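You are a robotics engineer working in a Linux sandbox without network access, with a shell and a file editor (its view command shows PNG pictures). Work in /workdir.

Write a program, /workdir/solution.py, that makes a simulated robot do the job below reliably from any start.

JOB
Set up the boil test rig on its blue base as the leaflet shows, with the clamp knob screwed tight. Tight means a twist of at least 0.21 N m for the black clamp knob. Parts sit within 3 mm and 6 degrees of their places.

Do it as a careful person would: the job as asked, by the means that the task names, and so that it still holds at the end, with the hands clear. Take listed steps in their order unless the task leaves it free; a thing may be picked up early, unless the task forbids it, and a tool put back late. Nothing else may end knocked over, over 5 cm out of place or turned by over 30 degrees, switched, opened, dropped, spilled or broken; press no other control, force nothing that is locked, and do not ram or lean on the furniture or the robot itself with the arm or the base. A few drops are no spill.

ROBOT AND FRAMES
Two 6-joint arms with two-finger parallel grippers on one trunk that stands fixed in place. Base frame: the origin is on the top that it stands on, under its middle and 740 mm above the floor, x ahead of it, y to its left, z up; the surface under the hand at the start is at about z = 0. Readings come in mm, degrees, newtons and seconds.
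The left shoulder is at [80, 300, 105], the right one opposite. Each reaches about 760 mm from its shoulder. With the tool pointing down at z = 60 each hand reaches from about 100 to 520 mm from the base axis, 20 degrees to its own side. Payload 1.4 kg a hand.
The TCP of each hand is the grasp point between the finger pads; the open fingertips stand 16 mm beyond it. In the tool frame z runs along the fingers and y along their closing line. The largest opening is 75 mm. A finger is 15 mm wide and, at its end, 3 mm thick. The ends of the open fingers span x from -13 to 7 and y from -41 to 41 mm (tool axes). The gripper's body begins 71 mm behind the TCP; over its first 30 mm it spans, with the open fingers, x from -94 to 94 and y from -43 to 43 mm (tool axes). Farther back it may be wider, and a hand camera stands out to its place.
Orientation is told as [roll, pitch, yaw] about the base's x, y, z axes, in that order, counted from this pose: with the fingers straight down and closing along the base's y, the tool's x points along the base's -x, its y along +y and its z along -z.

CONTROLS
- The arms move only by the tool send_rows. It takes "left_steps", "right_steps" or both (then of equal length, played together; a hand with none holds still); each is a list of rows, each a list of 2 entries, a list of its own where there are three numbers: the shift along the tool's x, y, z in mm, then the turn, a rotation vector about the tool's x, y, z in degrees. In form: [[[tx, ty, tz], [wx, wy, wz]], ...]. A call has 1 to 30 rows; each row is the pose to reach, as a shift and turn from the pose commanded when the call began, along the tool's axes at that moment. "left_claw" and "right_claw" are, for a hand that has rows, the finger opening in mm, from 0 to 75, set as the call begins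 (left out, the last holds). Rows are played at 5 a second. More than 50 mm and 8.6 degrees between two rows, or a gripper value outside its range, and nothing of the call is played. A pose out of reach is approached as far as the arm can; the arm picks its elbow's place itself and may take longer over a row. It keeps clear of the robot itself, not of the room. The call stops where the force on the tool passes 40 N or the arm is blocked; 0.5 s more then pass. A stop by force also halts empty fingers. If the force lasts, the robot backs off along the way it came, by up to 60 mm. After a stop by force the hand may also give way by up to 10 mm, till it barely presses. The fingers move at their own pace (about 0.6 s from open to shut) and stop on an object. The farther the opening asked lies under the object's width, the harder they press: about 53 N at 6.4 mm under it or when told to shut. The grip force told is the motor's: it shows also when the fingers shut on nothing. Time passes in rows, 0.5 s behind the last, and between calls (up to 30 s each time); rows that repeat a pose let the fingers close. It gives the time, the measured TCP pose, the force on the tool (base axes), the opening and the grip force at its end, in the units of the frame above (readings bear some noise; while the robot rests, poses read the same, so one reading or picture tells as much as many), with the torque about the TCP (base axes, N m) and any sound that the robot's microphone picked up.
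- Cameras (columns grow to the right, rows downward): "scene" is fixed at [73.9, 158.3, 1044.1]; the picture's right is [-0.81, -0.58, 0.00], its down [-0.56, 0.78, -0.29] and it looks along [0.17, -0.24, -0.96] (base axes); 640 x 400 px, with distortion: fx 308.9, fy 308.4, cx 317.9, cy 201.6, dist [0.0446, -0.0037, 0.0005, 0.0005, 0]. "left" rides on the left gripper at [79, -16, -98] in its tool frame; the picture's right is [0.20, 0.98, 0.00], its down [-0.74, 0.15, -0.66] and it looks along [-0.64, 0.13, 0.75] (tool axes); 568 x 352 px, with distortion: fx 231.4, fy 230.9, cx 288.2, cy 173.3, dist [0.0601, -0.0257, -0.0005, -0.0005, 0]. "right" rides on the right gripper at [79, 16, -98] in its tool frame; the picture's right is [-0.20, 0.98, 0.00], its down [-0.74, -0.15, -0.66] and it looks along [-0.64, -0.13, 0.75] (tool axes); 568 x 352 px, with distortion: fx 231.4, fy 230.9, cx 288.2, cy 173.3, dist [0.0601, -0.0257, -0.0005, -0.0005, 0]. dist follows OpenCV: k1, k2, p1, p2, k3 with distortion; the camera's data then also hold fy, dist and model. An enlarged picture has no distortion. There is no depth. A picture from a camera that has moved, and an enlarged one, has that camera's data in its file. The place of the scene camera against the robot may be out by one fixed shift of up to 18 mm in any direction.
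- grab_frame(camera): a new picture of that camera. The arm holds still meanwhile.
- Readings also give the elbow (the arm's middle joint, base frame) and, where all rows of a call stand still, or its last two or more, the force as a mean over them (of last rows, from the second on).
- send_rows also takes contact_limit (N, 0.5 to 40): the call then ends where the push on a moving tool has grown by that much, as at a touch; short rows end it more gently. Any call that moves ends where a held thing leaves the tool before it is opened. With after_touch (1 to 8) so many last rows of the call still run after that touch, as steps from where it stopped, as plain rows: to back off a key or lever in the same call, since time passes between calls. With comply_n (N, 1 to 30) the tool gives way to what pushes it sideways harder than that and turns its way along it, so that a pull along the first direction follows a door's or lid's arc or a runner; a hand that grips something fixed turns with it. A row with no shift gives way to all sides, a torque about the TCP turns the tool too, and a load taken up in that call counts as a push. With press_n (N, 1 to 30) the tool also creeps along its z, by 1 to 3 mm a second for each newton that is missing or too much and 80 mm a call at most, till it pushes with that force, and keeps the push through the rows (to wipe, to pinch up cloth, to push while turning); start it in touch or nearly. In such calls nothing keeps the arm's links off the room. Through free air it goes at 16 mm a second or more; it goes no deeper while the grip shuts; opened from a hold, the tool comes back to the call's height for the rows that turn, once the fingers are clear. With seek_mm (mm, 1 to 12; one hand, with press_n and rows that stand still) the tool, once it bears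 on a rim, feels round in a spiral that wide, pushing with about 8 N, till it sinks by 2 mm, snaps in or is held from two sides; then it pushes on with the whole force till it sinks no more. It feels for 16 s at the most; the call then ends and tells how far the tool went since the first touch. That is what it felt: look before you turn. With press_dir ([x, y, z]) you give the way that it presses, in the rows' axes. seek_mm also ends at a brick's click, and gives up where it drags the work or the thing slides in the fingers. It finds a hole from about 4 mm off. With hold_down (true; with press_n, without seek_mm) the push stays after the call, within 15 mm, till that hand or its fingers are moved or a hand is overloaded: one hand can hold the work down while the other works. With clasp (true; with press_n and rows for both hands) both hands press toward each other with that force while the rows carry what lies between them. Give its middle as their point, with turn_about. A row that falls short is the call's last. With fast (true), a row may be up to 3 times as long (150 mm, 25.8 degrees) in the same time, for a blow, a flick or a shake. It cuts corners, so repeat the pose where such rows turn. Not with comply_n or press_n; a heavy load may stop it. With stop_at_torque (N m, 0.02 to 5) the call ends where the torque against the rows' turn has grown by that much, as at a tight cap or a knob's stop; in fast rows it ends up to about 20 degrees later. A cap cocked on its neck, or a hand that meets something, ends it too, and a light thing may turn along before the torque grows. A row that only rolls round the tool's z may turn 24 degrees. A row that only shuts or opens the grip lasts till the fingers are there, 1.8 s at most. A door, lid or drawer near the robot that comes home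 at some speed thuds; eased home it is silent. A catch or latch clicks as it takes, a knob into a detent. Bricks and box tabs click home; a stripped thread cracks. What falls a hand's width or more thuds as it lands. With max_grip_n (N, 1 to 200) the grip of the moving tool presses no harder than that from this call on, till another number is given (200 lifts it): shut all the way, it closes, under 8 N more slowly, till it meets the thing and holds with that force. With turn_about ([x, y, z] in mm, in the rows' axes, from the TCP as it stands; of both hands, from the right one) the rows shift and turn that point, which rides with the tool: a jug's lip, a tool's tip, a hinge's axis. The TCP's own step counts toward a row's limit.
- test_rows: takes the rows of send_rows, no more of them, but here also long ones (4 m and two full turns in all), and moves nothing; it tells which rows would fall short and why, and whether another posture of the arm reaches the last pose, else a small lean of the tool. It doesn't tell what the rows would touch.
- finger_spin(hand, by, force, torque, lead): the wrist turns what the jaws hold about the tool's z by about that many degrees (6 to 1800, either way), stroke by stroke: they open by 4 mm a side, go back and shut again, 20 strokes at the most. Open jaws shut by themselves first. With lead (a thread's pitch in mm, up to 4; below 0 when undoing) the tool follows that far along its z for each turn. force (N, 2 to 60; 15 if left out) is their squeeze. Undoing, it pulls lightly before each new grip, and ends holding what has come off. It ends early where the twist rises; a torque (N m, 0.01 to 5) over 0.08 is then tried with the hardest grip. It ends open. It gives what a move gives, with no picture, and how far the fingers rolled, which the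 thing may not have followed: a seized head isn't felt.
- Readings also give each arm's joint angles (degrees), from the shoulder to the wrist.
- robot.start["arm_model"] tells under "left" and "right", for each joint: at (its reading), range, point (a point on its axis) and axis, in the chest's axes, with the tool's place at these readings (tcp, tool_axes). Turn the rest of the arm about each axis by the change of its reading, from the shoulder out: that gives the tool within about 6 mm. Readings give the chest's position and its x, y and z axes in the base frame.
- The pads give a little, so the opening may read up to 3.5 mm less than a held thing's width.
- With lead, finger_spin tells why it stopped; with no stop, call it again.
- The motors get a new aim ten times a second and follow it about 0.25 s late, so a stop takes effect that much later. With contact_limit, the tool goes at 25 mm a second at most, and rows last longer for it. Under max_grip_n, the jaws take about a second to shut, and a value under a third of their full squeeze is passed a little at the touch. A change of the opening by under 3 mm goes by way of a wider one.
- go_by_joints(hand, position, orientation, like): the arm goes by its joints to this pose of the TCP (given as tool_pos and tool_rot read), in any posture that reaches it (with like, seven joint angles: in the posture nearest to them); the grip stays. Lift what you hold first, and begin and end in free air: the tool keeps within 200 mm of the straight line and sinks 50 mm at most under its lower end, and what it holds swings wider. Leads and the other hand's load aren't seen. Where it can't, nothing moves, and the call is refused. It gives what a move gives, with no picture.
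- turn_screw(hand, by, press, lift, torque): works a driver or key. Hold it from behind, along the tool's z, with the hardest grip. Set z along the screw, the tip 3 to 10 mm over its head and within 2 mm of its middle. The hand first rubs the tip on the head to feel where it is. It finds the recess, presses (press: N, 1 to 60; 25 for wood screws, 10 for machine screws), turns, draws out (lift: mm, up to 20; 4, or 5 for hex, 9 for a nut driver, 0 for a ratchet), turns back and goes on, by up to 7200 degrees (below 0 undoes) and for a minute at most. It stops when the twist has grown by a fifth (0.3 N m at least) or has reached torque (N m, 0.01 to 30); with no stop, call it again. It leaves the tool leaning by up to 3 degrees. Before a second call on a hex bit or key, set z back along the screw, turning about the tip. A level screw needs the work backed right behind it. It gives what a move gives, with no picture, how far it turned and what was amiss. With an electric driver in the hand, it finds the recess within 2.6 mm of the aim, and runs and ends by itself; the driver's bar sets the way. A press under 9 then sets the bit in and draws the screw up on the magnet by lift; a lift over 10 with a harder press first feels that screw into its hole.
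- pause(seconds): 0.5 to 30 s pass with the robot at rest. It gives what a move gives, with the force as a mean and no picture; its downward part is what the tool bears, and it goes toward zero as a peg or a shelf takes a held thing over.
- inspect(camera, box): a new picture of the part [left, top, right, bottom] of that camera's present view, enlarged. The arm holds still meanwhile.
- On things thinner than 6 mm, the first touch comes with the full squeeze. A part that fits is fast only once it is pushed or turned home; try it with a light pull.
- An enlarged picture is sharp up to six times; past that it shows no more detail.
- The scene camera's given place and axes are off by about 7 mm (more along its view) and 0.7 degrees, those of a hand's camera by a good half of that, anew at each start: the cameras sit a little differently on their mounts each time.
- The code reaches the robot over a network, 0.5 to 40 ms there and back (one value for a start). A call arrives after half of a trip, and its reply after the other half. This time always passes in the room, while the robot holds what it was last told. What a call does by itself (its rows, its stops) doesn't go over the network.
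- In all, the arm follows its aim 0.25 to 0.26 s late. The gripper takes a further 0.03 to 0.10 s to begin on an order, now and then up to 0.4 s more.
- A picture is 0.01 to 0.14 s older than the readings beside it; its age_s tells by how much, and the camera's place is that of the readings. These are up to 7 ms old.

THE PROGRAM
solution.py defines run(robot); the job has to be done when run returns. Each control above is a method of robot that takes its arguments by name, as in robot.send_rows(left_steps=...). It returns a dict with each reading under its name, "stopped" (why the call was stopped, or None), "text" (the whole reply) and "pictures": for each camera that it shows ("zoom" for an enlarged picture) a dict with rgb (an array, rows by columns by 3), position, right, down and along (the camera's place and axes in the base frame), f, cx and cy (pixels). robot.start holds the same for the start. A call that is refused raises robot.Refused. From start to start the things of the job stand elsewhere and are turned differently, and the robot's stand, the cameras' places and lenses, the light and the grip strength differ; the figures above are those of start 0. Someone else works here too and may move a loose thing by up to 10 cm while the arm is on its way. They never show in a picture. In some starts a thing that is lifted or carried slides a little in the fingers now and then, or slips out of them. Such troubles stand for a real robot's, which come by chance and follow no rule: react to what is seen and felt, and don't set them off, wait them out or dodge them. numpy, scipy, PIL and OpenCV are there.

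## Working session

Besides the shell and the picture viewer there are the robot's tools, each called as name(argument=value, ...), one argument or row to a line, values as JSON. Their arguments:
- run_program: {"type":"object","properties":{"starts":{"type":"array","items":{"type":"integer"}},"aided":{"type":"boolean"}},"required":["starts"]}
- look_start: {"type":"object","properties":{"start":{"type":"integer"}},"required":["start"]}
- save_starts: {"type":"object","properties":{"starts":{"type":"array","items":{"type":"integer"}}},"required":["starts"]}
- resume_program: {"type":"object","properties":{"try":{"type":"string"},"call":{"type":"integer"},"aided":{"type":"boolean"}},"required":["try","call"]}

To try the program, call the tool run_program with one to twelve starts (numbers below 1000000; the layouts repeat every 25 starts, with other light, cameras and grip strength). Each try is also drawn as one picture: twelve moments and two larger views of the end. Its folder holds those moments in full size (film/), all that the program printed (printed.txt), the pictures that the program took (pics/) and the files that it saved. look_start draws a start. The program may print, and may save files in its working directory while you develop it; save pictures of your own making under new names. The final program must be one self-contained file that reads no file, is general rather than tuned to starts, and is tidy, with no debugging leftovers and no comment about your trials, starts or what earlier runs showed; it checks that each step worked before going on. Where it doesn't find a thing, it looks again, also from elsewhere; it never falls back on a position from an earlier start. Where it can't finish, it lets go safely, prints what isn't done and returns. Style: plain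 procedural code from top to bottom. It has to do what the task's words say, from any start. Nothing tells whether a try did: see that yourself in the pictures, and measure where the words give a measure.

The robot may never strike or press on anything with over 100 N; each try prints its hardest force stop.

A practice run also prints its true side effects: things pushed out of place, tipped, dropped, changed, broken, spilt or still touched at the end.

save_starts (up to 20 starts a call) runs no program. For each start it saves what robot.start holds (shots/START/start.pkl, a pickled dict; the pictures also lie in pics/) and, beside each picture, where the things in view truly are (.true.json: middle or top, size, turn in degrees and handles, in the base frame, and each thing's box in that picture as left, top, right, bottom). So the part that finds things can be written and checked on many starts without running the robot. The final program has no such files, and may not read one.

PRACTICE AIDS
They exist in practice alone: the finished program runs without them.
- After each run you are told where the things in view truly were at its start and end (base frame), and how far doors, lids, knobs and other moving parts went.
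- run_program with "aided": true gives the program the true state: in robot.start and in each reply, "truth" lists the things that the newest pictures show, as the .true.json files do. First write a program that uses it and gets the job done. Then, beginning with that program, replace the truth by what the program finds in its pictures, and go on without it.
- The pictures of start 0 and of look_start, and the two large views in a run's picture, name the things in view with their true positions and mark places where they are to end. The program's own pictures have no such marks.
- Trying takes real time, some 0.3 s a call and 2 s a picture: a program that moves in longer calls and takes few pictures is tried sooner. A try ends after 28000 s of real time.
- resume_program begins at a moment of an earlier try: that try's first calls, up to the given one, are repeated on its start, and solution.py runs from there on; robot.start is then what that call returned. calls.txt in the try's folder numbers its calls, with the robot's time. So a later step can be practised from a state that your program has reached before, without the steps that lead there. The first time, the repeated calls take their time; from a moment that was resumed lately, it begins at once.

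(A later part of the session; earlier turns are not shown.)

```bash
cd /workdir && cat src/d_parts.py src/h_survey.py
```

```text
# ---------------------------------------------------------------- the parts
# Each kind has a mesh to see it by, blocks to keep clear of, and grips as (point, turn, width, merit).

def block(centre, half, corner=0.0, R=np.eye(3)):
    return pose(centre, R), np.array(half, float), corner


def box(low, high):
    return block(np.add(low, high) / 2, np.subtract(high, low) / 2)


def drum(radius, bottom, top, at=(0, 0)):
    return block([*at, (bottom + top) / 2], [radius, radius, (top - bottom) / 2], radius)


def moved(T, blocks):
    return [(T @ P, half, corner) for P, half, corner in blocks]


def grips(width, heights, along=(0,), headings=(0,), merit=0.0):
    """The first height holds best; each one after it is a little worse."""
    return [(np.array([x, 0.0, z]), turn(Z * h), width, merit - 0.5 * i) for i, z in enumerate(heights) for x in along for h in headings]


def by_ends(length, at=(0, 0, 0)):
    return [(np.array(at, float), turn(X * side), length, -4.0) for side in (90, -90)]


def skin_of(shape, spacing):
    """Points along a shape's sharp edges, about that far apart."""
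    a, b = shape["V"][shape["ends"][shape["fold"]]].transpose(1, 0, 2)
    points = np.vstack([np.linspace(u, v, 2 + int(2 * norm(u - v) / spacing)) for u, v in zip(a, b)])
    return points[np.unique(np.floor(points / spacing), axis=0, return_index=True)[1]]


def kind(name, solids, blocks=(), holds=(), turns=1, flips=False, rests=(0,)):
    """turns: how often it maps on itself about its axis (24 when round); rests: the tilts that it can lie at."""
    shape = {**mesh(*solids), "round": turns == ROUND}
    same = pose(R=spin(Z, np.arange(turns) * 360.0 / turns))
    periods = [360 / (1 + flips) if tilt % 180 else 1 if turns == ROUND else 360 / turns for tilt in rests]
    lies = [spin(Z, np.arange(0, period, 7.5)) @ turn(X * tilt) for tilt, period in zip(rests, periods)]
    return Record(name=name, solids=solids, shape=shape, blocks=list(blocks), grips=list(holds), rests=rests, lies=np.vstack(lies),
                  same=np.concatenate([same, same @ pose(R=turn(Y * 180))]) if flips else same,
                  middle=shape["middle"], radius=shape["radius"], foot=Z * shape["V"][:, 2].min(), skin=skin_of(shape, 7.0),
                  outlines={}, holds={})


def sleeve(half):
    return square([(9.3, -half), (11.5, -half), (11.5, half), (9.3, half), (7.6, half - 1.8), (7.6, 1.8 - half)], closed=True)


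def slot(at, across):
    profile = [(47.2, 1.8, 14), (50.1, 4.85, 14), (50.1, 4.85, 28), (49, 2.7, 28), (47.2, 1.8, 26)]
    return prism([(b, a, z) if across else (a, b, z) for a, b, z in profile], at, closed=True)


ROUND = 24
STOVE, POST, BACK_SLOT, SIDE_SLOT = (-5, 22), (-5, -68), (55, 22), (-5, 88)

BASE_SOLIDS = [
    prism([(67 - back, 100 - back, z) for back, z in ((1.4, 4.3), (0.4, 4.7), (0, 5.7), (0, 12.5), (0.4, 13.5), (1.4, 13.9))]),
    lathe([(29.2, 14), (31.5, 14), (31.5, 17.5), (30.2, 17.5), (29.2, 16.5)], STOVE, closed=True),
    square([(7, 14), (7, 166.3), (4.5, 171.5)], POST), lathe([(3.7, 171.5), (3.7, 185), (2.7, 186)], POST, sides=16),
    slot(SIDE_SLOT, False), slot(BACK_SLOT, True)]
BASE = kind("blue base", BASE_SOLIDS,
            [box((-67, -100, 0), (67, 100, 14)), drum(32, 14, 18, STOVE), box((-12, -75, 14), (2, -61, 171)),
             drum(4, 171, 186, POST), box((-55, 83, 14), (45, 93, 28)), box((50, -28, 14), (60, 72, 28))])
BENCH = mesh(*BASE_SOLIDS, prism([(150, 380, -9), (150, 380, 0)], (30, 0)))
TILE = kind("heat tile", [lathe([(26.5, -7), (28, -5.5), (28, 6.5), (27.5, 7), (22.2, 7), (21.2, 6), (21.2, 0.5)])],
            [drum(28, -7, 7)], grips(56, (3, 4.5, 6, 7.5)) + grips(56, (-2, -4.5), merit=-4), ROUND, rests=(0, 180))
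BURNER = kind("burner", [lathe([(19, -11), (20, -10), (20, 9.5), (18.5, 11), (13.5, 11), (12, 9.5), (12, -7)])],
              [drum(20, -11, 11)], grips(40, (3, 5, 7, 9)) + by_ends(22), ROUND, rests=(0, 90, 180))
WICK = kind("wick", [lathe([(10, -15), (11, -14), (11, 14), (10, 15)])],
            [drum(11, -15, 15)], grips(22, (8, 10.5, 12, 13.5)) + by_ends(30), ROUND, True, (0, 90))
SIMMER = kind("simmer ring", [lathe([(21.5, -6), (23, -6), (23, 5), (22, 6), (13.1, 6), (13.1, 2), (21.5, 2)], closed=True)],
              [drum(23, -6, 6)], grips(46, (1.5, 3, 4.5, 6)) + grips(46, (-2, -4.5), merit=-4), ROUND, rests=(0, 180))
SPACER = kind("spacer", [sleeve(29.5)], [block((0, 0, 0), (11.5, 11.5, 29.5))], grips(23, (19, 23, 26)) + by_ends(59), 4, True, (0, 90))
POT_RING = kind("pot ring", [
    sleeve(10), prism([(23.5, 6, -10), (23.5, 6, 2)], (34.9, 0)),
    lathe([(21.5, -10), (33, -10), (33, 2), (30.5, 2), (29.5, 1), (29.5, -7.5), (21.5, -7.5)], (90, 0), closed=True)],
    [block((0, 0, 0), (11.5, 11.5, 10)), box((11, -6, -10), (58, 6, 2)), drum(33, -10, 2, (90, 0))],
    grips(23, (2, 5, -3), headings=(0, 180)) + grips(12, (-2, 0.5), (22, 34), (0, 180), -0.5)
    + grips(66, (-1.5,), (90,), range(0, 360, 30), -3), rests=(0, 180))
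POT = kind("pot", [lathe([(26, -25), (28, -23), (28, 25), (26.5, 25), (26.5, -23)])],
           [drum(28, -25, 25)], grips(56, (14, 18)) + by_ends(50), ROUND, rests=(0, 90, 180))
LID = kind("lid", [lathe([(23.5, -8.5), (25, -3), (29, -3), (29, 0), (13, 0), (13, 8.5), (9, 8.5), (7.5, 7), (7.5, -8.5)], closed=True)],
           [drum(25, -8.5, -3), drum(29, -3, 0), drum(13, 0, 8.5)],
           grips(26, (6, 7.5, 9, 10.5)) + grips(58, (-1.5, 1, -4), merit=-4), ROUND, rests=(0, 180))
BUNG = kind("bung", [lathe([(6.8, -8.5), (7.4, -0.4), (11, -0.4), (11, 8.5), (6.3, 8.5), (3.9, 4), (3.9, -8.5)], closed=True)],
            [drum(7.4, -8.5, -0.4), drum(11, -0.4, 8.5)], grips(22, (4, 6, 7.5, 9, 10.5)) + grips(22, (2, 0.5), merit=-1),
            ROUND, rests=(0, 63, 90, 180))
PROBE_ARM = kind("probe arm", [
    sleeve(10), prism([(35.8, 5.9, -10), (35.8, 5.9, 1.6)], (47.2, 0)),
    lathe([(3, -10), (8.9, -10), (8.9, 2), (5.3, 2), (3, -2)], (90, 0), closed=True, sides=24)],
    [block((0, 0, 0), (11.5, 11.5, 10)), box((11, -6, -10), (82, 6, 2)), drum(9, -10, 2, (90, 0))],
    grips(23, (2, 5, -3), headings=(0, 180)) + grips(12, (-2, 0.5), (24, 40), (0, 180), -0.5)
    + grips(18, (-1.5,), (90,), range(0, 360, 30), -3) + by_ends(12, (30, 0, -4)), rests=(0, 90, 180, 270))
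KNOB = kind("knob", [lathe([(4.3, 0), (4.3, -11), (9.6, -11), (9.6, -3), (15.7, -3), (15.7, 10), (14.9, 11)])],
            [drum(10, -11, -3), drum(16, -3, 11)], grips(32, (4, 6, 8)), ROUND, rests=(0, 53, 90, 180))
THERMOMETER = kind("thermometer", [lathe([(0.5, -44), (1.6, -39), (1.6, 32), (21, 32), (21, 43.5)])],
                   [drum(2, -44, 32), drum(21, 32, 44)], grips(42, (38, 40)), ROUND, rests=(90, 76, 180))
SCREEN = kind("draft screen", [prism([(43, 1, -45), (46, 1, -42), (46, 1, 42), (43, 1, 45)])],
              [block((0, 0, 0), (46, 1, 45))], grips(2, (33, 38), (0, -20, 20, -36, 36)), 2, rests=(0,))
LEAFLET = kind("leaflet", [placed(pose(R=turn(Y * 27)), prism([(0.5, 210, 0), (0.5, 210, 297)]))],
               [block((68, 0, 132), (5, 217, 152), R=turn(Y * 27)), box((0, -217, 0), (193, 217, 12))])

FLAT = (TILE, SIMMER, LID, POT_RING, PROBE_ARM)
LEAFLET_ROOM = block((260, 0, 132), (8, 600, 150), R=turn(Y * 27))

# The bench's fixed furniture, from the point on the board under the middle of the blue base.
BOARD = box((-120, -380, -9), (180, 380, 0))
FURNITURE = [box((102, 122, 0), (120, 228, 15)), box((102, 247, 0), (120, 353, 15)), drum(15, 0, 43, (110, -330)),
             box((405, -1500, 0), (900, 1500, 900)), box((-900, 605, 0), (900, 900, 900)), box((-900, -1500, 650), (900, 1500, 900))]

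HOLDERS = [pose((111, y, 45), turn(Z * 90)) for y in (175, 300)]


def step(part, onto, at, entry, yaw=0, drop=0):
    """A part, what takes it, and where; entry is how far it goes in, drop how far it may slide home by itself."""
    return Record(kind=part, onto=onto, seat=pose(at, turn(Z * yaw)), entry=entry, drop=drop)


LEAFLET_STEPS = [
    step(TILE, BASE, (*STOVE, 21), 4), step(BURNER, TILE, (0, 0, 11.5), 7), step(WICK, BURNER, (0, 0, 8), 18),
    step(SIMMER, BURNER, (0, 0, 9), 13), step(SPACER, BASE, (*POST, 43.5), 158, drop=40),
    step(POT_RING, BASE, (*POST, 83), 99, 90, 20), step(SPACER, BASE, (*POST, 122.5), 79), step(POT, POT_RING, (90, 0, 17.5), 10),
    step(LID, POT, (0, 0, 28), 6), step(BUNG, LID, (0, 0, 8.9), 8), step(PROBE_ARM, BASE, (*POST, 162), 20, 90),
    step(KNOB, BASE, (*POST, 191), 7), step(THERMOMETER, PROBE_ARM, (90, 0, -30), 76),
    step(SCREEN, BASE, (*BACK_SLOT, 59), 14, 90), step(SCREEN, BASE, (*SIDE_SLOT, 59), 14)]

PLACES = {BASE: np.eye(4)}
for each in LEAFLET_STEPS:
    each.place = PLACES[each.kind] = PLACES[each.onto] @ each.seat

# Colours against the grey table, on the log scale: brightness, red less green, green less blue.
COLOURS = {TILE: (0.34, 0.13, 0.24), BURNER: (-0.15, 0.29, 0.67), WICK: (0.5, 0.06, 0.12), SIMMER: (0.08, 0.47, 0.44),
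           SPACER: (-0.7, 0.05, 0.1), POT_RING: (-0.55, 0.78, 0.18), POT: (-0.1, 0.04, 0.05), LID: (0.0, 0.27, 0.35),
           BUNG: (-0.15, 0.65, 0.46), PROBE_ARM: (-0.38, -0.44, 0.41), KNOB: (-0.45, 0.03, 0.04), THERMOMETER: (-0.1, 0.08, 0.1)}
GROUND_COLOURS = np.array([(0, 0, 0), (0.18, 0.19, 0.27), (-0.19, -0.16, -0.17)])


# ---------------------------------------------------------------- finding the loose parts

PLATE = BASE.blocks[0]


def beyond(job, points, flat):
    """How far the points lie outside the board or the plate, along its x and y."""
    return np.abs(apply(inverse((job.bench if flat is BOARD else job.base.pose) @ flat[0]), points)[..., :2]) - flat[1][:2]


def rim_of(flat):
    P, half, _ = flat
    return [(shifted(P, side * (half + 1) * axis - Z), half * (1 - axis) + 2 * axis - Z, 0.0) for axis in (X, Y) for side in (-1, 1)]


def known_blocks(job, *without):
    """All that is accounted for; after a setback a part may have come to lie on the plate, so only its rim is."""
    if not job.setbacks:
        return obstacles(job, *without)
    return obstacles(job, job.base, *without) + moved(job.base.pose, BASE.blocks[1:] + rim_of(PLATE))


def ground_height(job, points):
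    return sum(2 * flat[1][2] * np.clip(-0.3 - beyond(job, points, flat).max(-1) / 3, 0, 1) for flat in (BOARD, PLATE))


def settled(job, kind, T, eye):
    """The poses moved along the line of sight till the part touches what is under it."""
    for _ in range(2):
        skin, way = apply(T, kind.skin), eye - apply(T, kind.middle)
        T = shifted(T, way / way[..., 2:] * (ground_height(job, skin) - skin[..., 2]).max(-1, keepdims=True))
    return T


def leanings(job, spot, radius):
    """The turns by which a part at this spot may lean off the board's edge."""
    out, turns = beyond(job, spot, BOARD), [np.eye(3)]
    for k in np.flatnonzero((np.abs(out) < radius) & (out.max() < radius)):
        outward = job.bench[:3, k] * np.sign(apply(inverse(job.bench @ BOARD[0]), spot)[k])
        turns += [turn(np.cross(Z, outward) * angle) for angle in (8, 16, 25)]
    return np.array(turns)


def colours_around(job, pic, middle):
    """Lines of sight on a grid around the point, and the colours that they meet, freed of the light's cast."""
    eye, steps = pic["pose"][:3, 3], np.linspace(-65, 65, 40)
    rays = middle - eye + np.stack(np.meshgrid(steps, steps), -1).reshape(-1, 2) @ pic["pose"][:3, :2].T
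    rays = np.vstack([middle - eye, rays[in_frame(pic, rays @ pic["pose"][:3, :3])]])
    tones = sample(pic["tone"], project(pic, rays @ pic["pose"][:3, :3])[None])[0]
    colours = tones @ np.array([[1 / 3, 1, 0], [1 / 3, -1, 1], [1 / 3, 0, -1]])
    under = GROUND_COLOURS[np.round(ground_height(job, on_ground(eye, rays)) / 11).astype(int)]
    return Record(eye=eye, rays=rays, colours=colours - np.median(colours - under, 0))


def on_ground(eye, rays):
    return eye - unit(rays) * (eye[2] - 3) / np.minimum(unit(rays)[..., 2:], -0.1)


def colour_miss(kind, colours):
    return np.linalg.norm((colours - COLOURS[kind]) / ((0.4, 0.07, 0.11) + 0.14 * np.abs(COLOURS[kind])), axis=-1)


def colour_under(kind, T, grid):
    on = hidden(kind.shape, apply(inverse(T), grid.eye), apply(inverse(T), grid.eye + 2 * grid.rays))
    return np.median(grid.colours[on], 0) if on.any() else np.full(3, 9.0)


def fit_lying(job, pic, kind, T):
    """Fit a part that lies on the bench."""
    C = pic["pose"]
    per_mm = pic["f"] / norm(apply(T, kind.middle) - C[:3, 3])
    pixels = per_mm * max(4, kind.radius / 7)
    for reach in ((pixels, pixels / 2), (pixels / 3, max(2.0, 0.7 * per_mm))):
        T = settled(job, kind, T, C[:3, 3])
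        tilt = 8 if len(leanings(job, apply(T, kind.middle), kind.radius)) > 1 else 2
        back = np.kron(np.eye(2), T[:3, :3])
        fit = fit_pose(kind.shape, T, [(pic, C, [])], back.T @ held_by((6, 6, 1.5), (tilt, tilt, 8)) @ back, reach, 260)
        T = fit.pose
    return fit


def guesses_at(job, pic, kind, seed):
    """A few unlike poses near the seed at which the kind's edges match best."""
    eye, span = pic["pose"][:3, 3], kind.radius + 8
    turns = (leanings(job, seed, 1.6 * kind.radius)[:, None] @ kind.lies).reshape(-1, 3, 3)
    poses = settled(job, kind, pose(seed - turns @ kind.middle, turns), eye)
    top = from_above(pic, seed, 2.3 * span, max(kind.radius / 50, 0.5))
    scores, shifts = (np.array(column) for column in zip(*best_shifts(top, kind, inverse(top["pose"]) @ poses, span / top["scale"], 2)))
    poses = shifted(poses, shifts @ top["pose"][:3, :2].T * (eye - apply(poses, kind.middle))[:, 2:] / top["f"])
    skins, guesses = apply(poses, kind.skin[::5]), []
    while len(guesses) < 6 and scores.max() > 0:
        guesses.append(poses[scores.argmax()])
        scores[np.linalg.norm(skins - skins[scores.argmax()], axis=2).mean(1) < 0.2 * kind.radius] = 0
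    return guesses


def overlaps(job, kind, T):
    """Would a part at this pose take up the room of something known?"""
    return clearance(apply(T, (kind.skin + kind.middle) / 2)[None], [0.0], stacked(obstacles(job, job.base)), 1)[0] < 0


def identify(job, arm, seed, kinds):
    """Look closely at the seed; gives the fit, with its kind, that best accounts for the edges and colours there, or None."""
    pic = with_clear_cells(job, look(job, arm, corners_around(seed, (100, 100, 0))), rim_of(BOARD))
    grid, fits = colours_around(job, pic, seed), []
    near = np.linalg.norm(grid.rays - grid.rays[0], axis=1) < 26
    for kind in kinds:
        if (colour_miss(kind, grid.colours[near]) < 2).sum() > 3:
            for T in guesses_at(job, pic, kind, seed):
                if colour_miss(kind, colour_under(kind, T, grid)) < 4:
                    fit = fit_lying(job, pic, kind, T)
                    fit.kind, fit.miss = kind, colour_miss(kind, colour_under(kind, fit.pose, grid))
                    usual = abs(angle_between(fit.pose[:3, 2], Z) - angle_between(kind.lies[0][:, 2], Z)) < 40
                    fit.trust = (1 if usual else 0.8) / (1 + fit.miss ** 2 / 5)
                    fits.append(fit)
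    fits = [fit for fit in fits if fit.in_view > min(fit.kind.radius / 45, 0.4) and fit.trust * fit.evidence > 17
            and fit.trust * (fit.share - CHANCE) * fit.in_view ** 0.5 > 0.11 and not overlaps(job, fit.kind, fit.pose)]
    return max(fits, key=lambda fit: fit.trust * fit.evidence, default=None)


def on_show(job, pic, points, blocks):
    """Which points does the picture show, with neither the arms nor these blocks in the way?"""
    eye, arm, other = pic["pose"][:3, 3], pic["arm"], other_arm(job, pic["arm"])
    seen = in_frame(pic, apply(inverse(pic["pose"]), points), 0)
    shape, tool = pic["grippers"][HANDS.index(arm.hand)]
    seen[seen] = ~hidden(shape, apply(inverse(tool), eye), apply(inverse(tool), points[seen]))
    arms = arm_blocks(other, posture(job, other), opening_of(job, other)) + arm_blocks(arm, posture(job, arm))[4:]
    seen[seen] = ~blocked(eye, points[seen], blocks + arms)
    return seen


def with_clear_cells(job, pic, board_parts):
    uv = np.stack(np.meshgrid(*(np.arange(0, size, CELL) for size in pic["size"]), indexing="ij"), -1) + (CELL - 1) / 2
    rays = np.concatenate([uv - pic["centre"], np.full(uv.shape[:2] + (1,), pic["f"])], -1) @ pic["pose"][:3, :3].T
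    points = on_ground(pic["pose"][:3, 3], rays)
    clear = on_bench(job, points)
    clear[clear] = on_show(job, pic, points[clear], known_blocks(job) + moved(job.bench, board_parts))
    return {**pic, "clear": cv2.erode(clear.astype(np.uint8), np.ones((2, 2))) > 0}


def on_bench(job, points):
    x, y, _ = np.moveaxis(points - job.bench[1, 3] * Y, -1, 0)
    return (x > -45) & (x < job.bench[0, 3] + 400) & (y > -575) & (y < 600)


def seeds_in(job, pic):
    """Places on the bench where sharp edges run several ways and nothing known accounts for them, strongest first."""
    eye = pic["pose"][:3, 3]
    corners = [block(corner, (5, 5, 4)) for corner in corners_around(BOARD[0][:3, 3], BOARD[1] * (1, 1, 0))[::2]]
    top = from_above(with_clear_cells(job, pic, corners), np.append(eye[:2], 14), min(1.6 * eye[2], 480), 1.5)
    shown = cv2.erode((top["shown"] & (elevation(eye - top["spots"]) > 32)).astype(np.uint8), np.ones((3, 3)))
    sharp = top["tone"] - cv2.GaussianBlur(top["tone"], (0, 0), 2.0)
    gx, gy = (cv2.Sobel(sharp, cv2.CV_32F, dx, 1 - dx, scale=0.25) for dx in (1, 0))
    xx, xy, yy = (gx * gx).sum(2), (gx * gy).sum(2), (gy * gy).sum(2)
    xx, xy, yy = [cv2.GaussianBlur(part * shown / (xx + yy + 0.07 ** 2), (0, 0), 8) for part in (xx, xy, yy)]
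    crossing = (xx + yy - np.hypot(xx - yy, 2 * xy)) / 2
    peaks = (crossing == cv2.dilate(crossing, np.ones((21, 21)))) & (crossing > 0.055)
    return top["spots"][peaks][np.argsort(-crossing[peaks])]


def loose(job, kind=None):
    return [thing for thing in job.things if not thing.seated and not thing.held and kind in (None, thing.kind)]


def scan(job, arm):
    """Take in anew all loose parts that this hand's camera shows; gives its picture."""
    wide, wanted = look(job, arm), [step.kind for step in LEAFLET_STEPS[len(job.mounted):]]
    eye, kinds = wide["pose"][:3, 3], [kind for kind in COLOURS if kind in wanted]
    job.things = [thing for thing in job.things if thing.seated or thing.kind in wanted]
    stale = [thing for thing in loose(job) if thing.kind in kinds and elevation(eye - thing.pose[:3, 3]) > 40
             and on_show(job, wide, apply(thing.pose, 1.15 * thing.kind.skin), obstacles(job, thing)).all()]
    job.things = [thing for thing in job.things if thing not in stale]
    known, unnamed = len(job.things), []
    for seed in seeds_in(job, wide):
        if not blocked(eye, np.array([2 * seed - eye]), [b for t in job.things[known:] for b in moved(t.pose, t.kind.blocks)])[0]:
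            fit = identify(job, arm, seed, kinds)
            if fit:
                new_thing(job, fit.kind, fit.pose)
            else:
                unnamed.append(2 * seed - eye)
    for thing in stale:
        if all(norm(thing.pose[:3, 3] - other.pose[:3, 3]) > 20 for other in job.things[known:]):
            fit = identify(job, arm, apply(thing.pose, thing.kind.middle), [thing.kind])
            if fit:
                new_thing(job, fit.kind, fit.pose)
            elif blocked(eye, np.reshape(unnamed, (-1, 3)), moved(thing.pose, thing.kind.blocks)).any():
                job.things.append(thing)
    return wide


def bench_spots(job):
    """A grid over the part of the table where loose things can lie within reach."""
    spots = np.array([(x, y, 15.0) for x in range(-10, 640, 25) for y in range(-525, 576, 25)]) + job.bench[1, 3] * Y
    spots[:, 2] = np.maximum(ground_height(job, spots) + 6, 15)
    near = np.min([np.linalg.norm(spots - foot[:3, 3], axis=1) for foot in FOOT.values()], 0) < 600
    return spots[near & (clearance(spots[:, None], [0.0], stacked(known_blocks(job, *loose(job))), 20) > 12)]


def survey(job, spots, done, side=0 * X):
    """Look over the spots, view by view, till done() holds; side tilts the choice of views to one side."""
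    while len(spots) and not done():
        apart = np.linalg.norm(spots[:, None] - spots, axis=2)
        middle = spots[((apart < 150).sum(1) - np.linalg.norm(spots - job.base.pose[:3, 3], axis=1) / 12).argmax()]
        away = np.linalg.norm(spots - middle, axis=1)

        def liking(arm, q, eyes):
            ways = eyes - middle
            return np.minimum(elevation(ways), 72) / 12 - np.abs(np.linalg.norm(ways, axis=1) - 400) / 100 + 4 * unit(ways) @ side

        try:
            arm = take_view(job, best_views(job, list(job.arms.values()), job.dice.permutation(spots[away < 190])[:24], liking, checks=10))
            pic = scan(job, arm)
            seen = on_show(job, pic, spots, obstacles(job, *loose(job))) & (elevation(pic["pose"][:3, 3] - spots) > 40)
        except Trouble:
            seen = away < 80
        spots = spots[~seen & (away > 45)]
```

```bash
cd /workdir && cat src/i_plan.py src/f_motion.py
```

```text
# ---------------------------------------------------------------- choosing holds
# A part is taken and set down along an upright line. Where no one hold serves both its place and its seat, it is
# set down on the bench another way round and taken again.

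LEANS = np.arange(-180, 180, 7.5)
TAKE_GAP, RELEASE_GAP = 13.0, 6.0
BENCH_RISES = np.array([45.0, 25, 12, 0])
REGRIP_COST = 4.0


def holds_of(arm, kind):
    """All ways to hold a kind: the tool's pose in the part's frame, the width between the pads, and a cost."""
    if arm.hand not in kind.holds:
        found = []
        for point, way, width, merit in kind.grips:
            axes = way @ np.array([tool_axes(0, lean) for lean in LEANS])
            tools = pose(point - axes @ PINCH, axes)
            fingers, palm = (clearance(apply(tools, balls[:, :3]), balls[:, 3], stacked(kind.blocks), 8) for balls in hand_balls(arm, width + 4))
            found += [(tool, width, -merit) for tool in tools[(fingers > 0.3) & (palm > 6)]]
        kind.holds[arm.hand] = Record(**dict(zip(("tools", "widths", "costs"), map(np.array, zip(*found)))))
    return kind.holds[arm.hand]


def upward(tools):
    """The way that is nearest to straight up and lies along the pads."""
    closing = tools[..., :3, 1]
    return unit(Z - closing[..., 2:] * closing)


def strain(arm, q, width, spread, stacks):
    """How awkward and how tight these postures are: nothing at best, endless where they cannot be had.

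    The stacks are what lies under the hand, what the open hand must keep clear of, and what the shut fingers must.
    """
    (fingers, palm), shut = hand_balls(arm, min(width + spread, WIDEST)), hand_balls(arm, width)[0]
    under, around = (arm_clearance(arm, q, [fingers, palm + [0, 0, 0, 2]], stack, enough) for stack, enough in zip(stacks, (3, 6)))
    around = np.minimum(around, 2 * clearance(apply(chain(arm.foot, q)[-1], shut[:, :3]), shut[:, 3], stacks[2], 3) + 1)
    room = room_of(arm, q)
    cost = (np.interp(room, (0.5, 4, 8, 16), (9, 3, 1, 0)) + np.interp(under, (-1, 1, 3), (6, 0.8, 0))
            + np.interp(around, (-3, 0, 2, 6), (24, 6, 1.5, 0)) + np.interp(wrist_reach(q), (80, 170), (1.5, 0))
            + np.interp(np.abs(q[:, 4]), (45, 75), (0, 1.5)))
    return np.where((room > 0.5) & (under > -1) & (around > -3), cost, np.inf)


def ways_at(job, arm, thing, holds, T, rises=BENCH_RISES, spread=TAKE_GAP, drop=0, slant=0.5, stroke=0):
    """For each hold, the best way to have the thing at T or at a pose just like it: cost, tool pose, and the rise left over.

    A round thing may be asked to turn clockwise from there by so many degrees of stroke.
    """
    other = other_arm(job, arm)
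    around = obstacles(job, thing) + arm_blocks(other, other.home, NARROW)
    stacks = stacked(supports(job)), stacked(around + (moved(T, thing.kind.blocks) if spread == TAKE_GAP else [])), stacked(around)
    tools = T @ thing.kind.same[:, None] @ holds.tools
    costs, left = np.full(tools.shape[:2], np.inf), np.zeros(tools.shape[:2])
    upright = (np.abs(tools[..., 2, 1]) < slant) & (tools[..., 2, 2] < 0.1)
    for width in np.unique(holds.widths):
        i, k = np.nonzero(upright & (holds.widths == width))
        q = solve_joints(arm.foot, shifted(tools[i, k, None], rises[:, None] * upward(tools[i, k, None])))
        camera = apply(tools[i, k], arm.given_mount[:3, 3])[:, 2]
        near = (joint_room(q[:, rises >= drop]) > 0.5).all(1) & (camera + drop > 20)
        if near.any():
            i, k, q = i[near], k[near], q[near]
            along = strain(arm, q.reshape(-1, 6), width, spread, stacks).reshape(len(q), -1)
            worst = np.maximum.accumulate(along, 1) + np.where(rises <= drop, 0.08 * rises.clip(0), np.inf)
            lean = np.degrees(np.arctan2(-tools[i, k, 2, 0], -tools[i, k, 2, 2]))
            costs[i, k] = worst.min(1) + np.abs(lean - 22) / 60 + 3 * np.abs(tools[i, k, 2, 1])
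            left[i, k] = rises[worst.argmin(1)]
    costs = np.max([np.roll(costs, k, 0) for k in range(1 + stroke * ROUND // 360)], 0)
    best = costs.argmin(0), np.arange(len(holds.widths))
    return Record(costs=costs[best], tools=tools[best], left=left[best])


def receiver(job, step):
    return next(thing for thing in job.things if thing.seated and thing.kind is step.onto)


def place_of(job, step):
    """Where the step's part belongs for now; till it is clamped, the pot ring droops with all that it bears."""
    if step.kind not in (POT, LID, BUNG):
        return job.base.pose @ step.place
    level = job.base.pose @ PLACES[POT_RING]
    ring = next(thing for thing in job.mounted if thing.kind is POT_RING)
    droop = rotvec_of((inverse(level) @ ring.pose)[:3, :3]) * Y
    return level @ pose(R=turn(droop)) @ inverse(PLACES[POT_RING]) @ step.place


def seat_of(job, step):
    """Where the step's part goes in the thing that takes it; within the play that it has there, toward its true place."""
    on, place = receiver(job, step).pose @ step.seat, place_of(job, step)
    way = (place[:3, 3] - on[:3, 3]) * [1, 1, 0]
    return pose(on[:3, 3] + unit(way) * min(norm(way), 0.6), place[:3, :3])


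def ways_to_seat(job, arm, thing, holds, step):
    """As ways_at, along the whole way in; a hold far to the side of what goes in is of no use here."""
    rises = np.unique(np.r_[0:step.drop + 1:4, 8:step.entry + 10:16, step.entry + 26])[::-1].astype(float)
    ways = ways_at(job, arm, thing, holds, seat_of(job, step), rises, RELEASE_GAP, step.drop)
    ways.costs[np.linalg.norm(apply(holds.tools, PINCH)[:, :2], axis=1) > 60] = np.inf
    return ways


def free_places(job, thing, turns):
    """The thing in these turns on level bench, at a few spots that have room around them."""
    kind, stack, spots = thing.kind, stacked(obstacles(job, thing)), bench_spots(job)
    liking = clearance(spots[:, None], [0.0], stack, kind.radius + 45) - np.abs(spots[:, 0] - 270) / 5 - np.abs(spots[:, 1]) / 8
    liking += job.dice.uniform(0, 6 * job.setbacks, len(spots)) - 100 * (np.abs(beyond(job, spots, BOARD).max(1)) < 25)
    places = []
    for _ in range(8):
        spot = spots[liking.argmax()]
        liking -= 1000 * (np.linalg.norm(spots - spot, axis=1) < 100)
        poses = settled(job, kind, pose(spot - turns @ kind.middle, turns), spot + 1e5 * Z)
        skins = apply(poses, kind.skin)
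        places += list(poses[(np.ptp(ground_height(job, skins), axis=1) < 0.5) & (clearance(skins, [0.0], stack, 20) > 14)])
    return places


def rate_stops(job, thing, onward):
    """Poses at which to let the thing go on the bench, each with what it costs to go on from there, cheapest first.

    It may be let go tilted, to tip into its rest: a little if it can lie on its side, steeply if it is flat and lies wrong.
    """
    kind, stops = thing.kind, []
    tips = [(12, 0)] if kind not in FLAT else [(40, 0), (58, 0), (58, 18), (66, 36), (66, 56)] if thing.pose[2, 2] < 0.5 else []
    turns = kind.lies[::4][kind.lies[::4, 2, 2] > (0.9 if kind in FLAT else -0.1)]
    axes = [heading(h) for h in range(0, 360, 30 if len(kind.same) >= ROUND else 90)]
    for T in free_places(job, thing, turns) if kind is not SCREEN else []:
        cost = min((ways_at(job, arm, thing, holds_of(arm, kind), T, slant=0.1).costs + holds_of(arm, kind).costs + costs).min()
                   for arm, costs in onward.items())
        cost = REGRIP_COST + min(cost, 25 + abs(T[1, 3]) / 100 + job.dice.uniform(0, 3))
        stops.append((cost, T))
        for angle, rise in tips:
            tilted = np.array([T @ pose(R=turn(axis * angle)) for axis in axes if abs(T[2, :3] @ axis) < 0.1])
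            stops += [(cost + 1 + (angle + 2 * rise) / 24, S) for S in shifted(settled(job, kind, tilted, T[:3, 3] + 1e5 * Z), rise * Z)]
    return sorted(stops, key=lambda stop: stop[0])


def best_stop(job, arm, thing, holds, limit=np.inf):
    """The cheapest of the rated stops that one of the holds can reach, if under the limit: cost, hold and tool pose."""
    best = limit, None, None
    for cost, T in job.stops:
        if cost + holds.costs.min(initial=np.inf) < best[0]:
            ways = ways_at(job, arm, thing, holds, T, slant=0.8 if thing.kind in FLAT and T[2, 2] < 0.9 else 0.1)
            totals = cost + holds.costs + ways.costs
            if totals.min() < best[0]:
                best = totals.min(), totals.argmin(), ways.tools[totals.argmin()]
    return best


def plan_take(job, thing, step, in_place):
    """The arm, the tool's pose and the width with which to take the thing, on to its seat or to a stop on the bench.

    In place, it is at its seat already and only has to be set right.
    """
    options, onward, best = [], {}, Record(cost=np.inf)
    for arm in job.arms.values():
        holds = holds_of(arm, thing.kind)
        taking = ways_at(job, arm, thing, holds, thing.pose)
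        onward[arm] = np.zeros(len(holds.costs)) if in_place else ways_to_seat(job, arm, thing, holds, step).costs
        taking.costs += job.dice.uniform(0, min(job.setbacks, 5) / 2, len(taking.costs))
        eyes = apply(taking.tools, arm.given_mount[:3, 3]) + 20 * Z
        taking.costs += 3 * blocked(apply(thing.pose, thing.kind.middle), eyes, obstacles(job, thing))
        able = np.isfinite(taking.costs)
        options.append((arm, taking.tools[able], onward[arm][able],
                        Record(tools=holds.tools[able], widths=holds.widths[able], costs=(holds.costs + taking.costs)[able])))
    for arm, tools, seating, holds in options:
        for tool, width, cost in zip(tools, holds.widths, holds.costs + seating):
            if cost < best.cost:
                best = Record(arm=arm, tool=tool, width=width, cost=cost, direct=True, in_place=in_place)
    job.stops = rate_stops(job, thing, onward) if best.cost > 2.5 * REGRIP_COST and not in_place else []
    for arm, tools, _, holds in options:
        cost, k, _ = best_stop(job, arm, thing, holds, best.cost)
        if k is not None:
            best = Record(arm=arm, tool=tools[k], width=holds.widths[k], cost=cost, direct=False, in_place=False)
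    if best.cost == np.inf:
        raise Trouble(f"there is no way to take the {thing.kind.name}")
    return best


# ---------------------------------------------------------------- moving the arms
# The readings are off by what calibration finds: the joints' offsets and their sag, a shift and tilt of the whole
# arm, and the camera's seat. Plans are made in true postures and turned into read ones to be played.

OFFSETS, SAG, FOOT_SEAT, CAMERA_SEAT = slice(0, 6), slice(6, 12), slice(12, 18), slice(18, 24)
USUAL_ERROR = np.array([0.0] * 6 + [0, 0.04, 0.12, 0.3, 0.65, 0] + [0.0] * 12)
ERROR_SPREAD = np.array([0.4, 0.6, 0.8, 3.5, 2, 3] + [0.001, 0.03, 0.05, 0.2, 0.3, 0.001]
                        + [20, 12, 8, 1, 1.5, 1] + [4.0] * 3 + [0.4] * 3)
JOINT_PLAY = np.array([0, 0.16, 0, 0, 0.12, 0])
STICTION = np.array([0.05, 0.12, 0.14, 0.65, 0.5, 0.5])
NARROW = 10.0


def joint_errors(error, q):
    frames = chain(np.eye(4), q)
    screws = joint_screws(frames)
    load = weight_torques(frames, screws)
    return error[OFFSETS] + error[SAG] * load + JOINT_PLAY * np.tanh(load / 0.05) + np.linalg.inv(screws) @ error[FOOT_SEAT]


def true_tool(arm, error, q):
    return chain(arm.foot, q + joint_errors(error, q))[-1]


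def read_joints(job, arm):
    return joint_reading(arm.hand, job.reading)


def tool_pose(job, arm):
    return true_tool(arm, arm.error, read_joints(job, arm))


def posture(job, arm):
    q = read_joints(job, arm)
    return q + joint_errors(arm.error, q)


def as_read(arm, q):
    """The readings at which the arm truly has these postures."""
    goal = chain(arm.foot, q)[-1]
    read = solve_joints(arm.foot @ nudge(arm.error[FOOT_SEAT], np.zeros(3)), goal) - arm.error[OFFSETS]
    for _ in range(3):
        read = np.clip(read, LOWEST - 4, HIGHEST + 4)
        read = solve_joints(arm.foot, goal @ inverse(true_tool(arm, arm.error, read)) @ chain(arm.foot, read)[-1])
    return np.clip(read, LOWEST - 4, HIGHEST + 4)


def room_of(arm, q):
    """The joint room of postures, in truth and as the robot reads them; less near the robot itself and where it once could not get."""
    read = as_read(arm, q)
    room = np.min([joint_room(q), joint_room(read), np.interp(own_clearance(arm, q), (-20, -4, 4, 26), (-9, 0, 1.3, 16))]
                  + [(sweep(q, barred) - 35) / 4 for barred in arm.barred], 0)
    return np.where(sweep(read + joint_errors(arm.error, read), q) < 2, room, -9)


def opening_of(job, arm):
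    return job.reading[arm.hand + "_grip_width"]


def rest(job, seconds=0.5):
    job.reading, job.at_rest = job.robot.pause(seconds=seconds), True


def play(job, arm, aims, claw=None):
    """Send the joints through the aims; tells whether they got through without a stop."""
    options = {} if claw is None else {arm.hand + "_claw": float(np.clip(claw, 0, WIDEST))}
    aims, arm.meant, job.at_rest = np.clip(aims, LOWEST - 1.5, HIGHEST + 1.5), None, False
    aims = np.vstack([np.linspace(arm.aim, aims[0], 2 + int(sweep(arm.aim, aims[0]) / 25))[1:-1], aims])
    for first in range(0, len(aims), 30):
        part = aims[first:first + 30]
        poses = chain(FOOT[arm.hand], np.vstack([arm.aim, part]))[-1]
        rows = [[step[:3, 3].tolist(), rotvec_of(step[:3, :3]).tolist()] for step in inverse(poses[0]) @ poses[1:]]
        job.reading = job.robot.send_rows(**{arm.hand + "_steps": rows}, **options)
        job.stopped = job.reading["stopped"]
        if job.stopped or "short by" in job.reading["text"]:
            rest(job)
            arm.aim, arm.way, arm.slack = read_joints(job, arm), np.zeros(6), np.zeros(6)
            arm.barred += [] if job.stopped else [posture(job, arm)]
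            return False
        arm.aim = part[-1]
    return True


def paced(arm, postures, mm, degrees):
    """Pick aims from a fine run of postures, starting and ending gently, and slowly where the readings' error changes fast."""
    q = as_read(arm, postures)
    poses = chain(np.eye(4), q)[-1]
    turns = np.linalg.norm(rotvec_of(poses[1:, :3, :3] @ np.swapaxes(poses[:-1, :3, :3], 1, 2)), axis=1)
    shifts = np.linalg.norm(np.diff(poses[:, :3, 3], axis=0), axis=1)
    joints, errors = (np.abs(np.diff(values, axis=0)).max(1) for values in (q, postures - q))
    cost = np.cumsum(np.max([shifts / mm, turns / degrees, joints / 9, np.minimum(errors, 1) / 0.6], 0))
    shares = np.cumsum([0.45] + [1.0] * math.ceil(cost[-1] - 0.8) + [0.35])
    return q[[*np.minimum(np.searchsorted(cost, shares / shares[-1] * cost[-1]) + 1, len(q) - 1)[:-1], -1]]


def tool_groups(arm, opening):
    """The balls that ride on the tool, with those of what it holds."""
    load = [np.column_stack([apply(arm.hold, arm.load.kind.skin), np.full(len(arm.load.kind.skin), 3.0)])] if arm.load else []
    return hand_balls(arm, opening) + load


def transit_stack(job, arm):
    other = other_arm(job, arm)
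    load = moved(tool_pose(job, other) @ other.hold, other.load.kind.blocks) if other.load else []
    return stacked(supports(job) + obstacles(job) + arm_blocks(other, posture(job, other), opening_of(job, other)) + load)


def anchor(job, arm):
    """Rows only add up, so the robot's aim can stray from the one kept here; this sets it anew."""
    T = chain(FOOT[arm.hand], arm.aim)[-1]
    angles = Rotation.from_matrix(T[:3, :3] @ TOOL_DOWN).as_euler("xyz", degrees=True)
    try:
        job.reading = job.robot.go_by_joints(hand=arm.hand, position=T[:3, 3].tolist(), orientation=angles.tolist(),
                                             like=job.reading[arm.hand + "_joint angles"])
    except job.robot.Refused:
        arm.aim = read_joints(job, arm)


def forget(job, thing, place, news):
    """The thing is gone; the search for it is to begin at this place."""
    job.things.remove(thing)
    job.last_place = place
    raise Trouble(f"the {thing.kind.name} {news}")


def lose_load(job, arm):
    thing, arm.load = arm.load, None
    forget(job, thing, apply(tool_pose(job, arm), PINCH) * (1, 1, 0), "slipped out of the fingers")


def check_hold(job, arm):
    if arm.load and opening_of(job, arm) < arm.held_width - 3:
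        lose_load(job, arm)


def travel(job, arm, goal, claw=None):
    """Go to a posture through free air, above all that may lie loose."""
    groups = tool_groups(arm, max(opening_of(job, arm), claw or 0))
    route = find_path(job, arm, posture(job, arm), goal, groups, transit_stack(job, arm))
    fine = np.vstack([np.linspace(a, b, 3 + int(sweep(a, b) / 2)) for a, b in zip(route, route[1:])])
    aims = paced(arm, fine, *((30, 6) if arm.load else (40, 7.2)))
    done = play(job, arm, np.vstack([aims, aims[-1]]), claw)
    check_hold(job, arm)
    if not done or sweep(read_joints(job, arm), aims[-1]) > 45:
        arm.aim = read_joints(job, arm)
        raise Trouble(f"the {arm.hand} arm did not get through")
    arm.way = np.clip((route[-1] - route[-2]) / (2 * STICTION), -1, 1)
    if sweep(read_joints(job, arm), arm.aim) > 7.5:
        anchor(job, arm)


def go_home(job, arm):
    if sweep(posture(job, arm), arm.home) > 40:
        travel(job, arm, arm.home)


def follow(job, arm, path):
    """Move the aim as the joints change along a run of true postures; it keeps its lead, and leaps the stiction of a joint that turns back."""
    aims, aim = [], arm.aim
    for change in np.diff(as_read(arm, path), axis=0):
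        way = np.clip(arm.way + change / (0.5 * STICTION), -1, 1)
        aim, arm.way = aim + change + STICTION * (way - arm.way), way
        aims.append(aim)
    return play(job, arm, np.array(aims))


def trace(job, arm, poses):
    """Move the tool as from the first of these poses through the others, wherever it is held to now."""
    return follow(job, arm, solve_joints(arm.foot, np.array(poses)))


def glide(job, arm, T, step=20.0):
    """Steer the tool straight to a true pose, by at most so many millimetres a row.

    Only a part of the last glide's miss is made good, or the soft joints would hunt. A wrist joint that would turn back
    by only a little stays put; the three big joints then bring the pinch, or the foot of what is held, to its place.
    """
    now, point = tool_pose(job, arm), apply(arm.hold, arm.load.kind.foot) if arm.load else PINCH
    if arm.meant is not None:
        now = between(now, true_tool(arm, arm.error, arm.meant), 0.35)
    shares = np.linspace(0, 1, 1 + max(1, math.ceil(max(np.divide(gap(now, T), (step, min(step / 2.5, 5)))))))
    path = solve_joints(arm.foot, np.array([between(now, T, share) for share in shares]))
    move = path[-1] - path[0]
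    spared = np.where((move * arm.way <= 0) & (np.abs(move) < 1.1 * STICTION) & (np.arange(6) > 2), -move, 0)
    slopes = (apply(chain(arm.foot, path[-1] + 0.01 * np.eye(6))[-1], point) - apply(T, point)).T / 0.01
    spared[:3] = -np.linalg.solve(slopes[:, :3], slopes @ spared)
    path += shares[:, None] * spared
    done = follow(job, arm, np.vstack([path, path[-1], path[-1]]))
    arm.meant = as_read(arm, path[-1]) if done else None
    return done


def relax(job, arm):
    """Bring the aim back to the lead that it had in free air, so that the hand presses on nothing."""
    play(job, arm, (read_joints(job, arm) + arm.slack)[None])


def set_claw(job, arm, opening):
    play(job, arm, np.array([arm.aim] * 2), opening)
```

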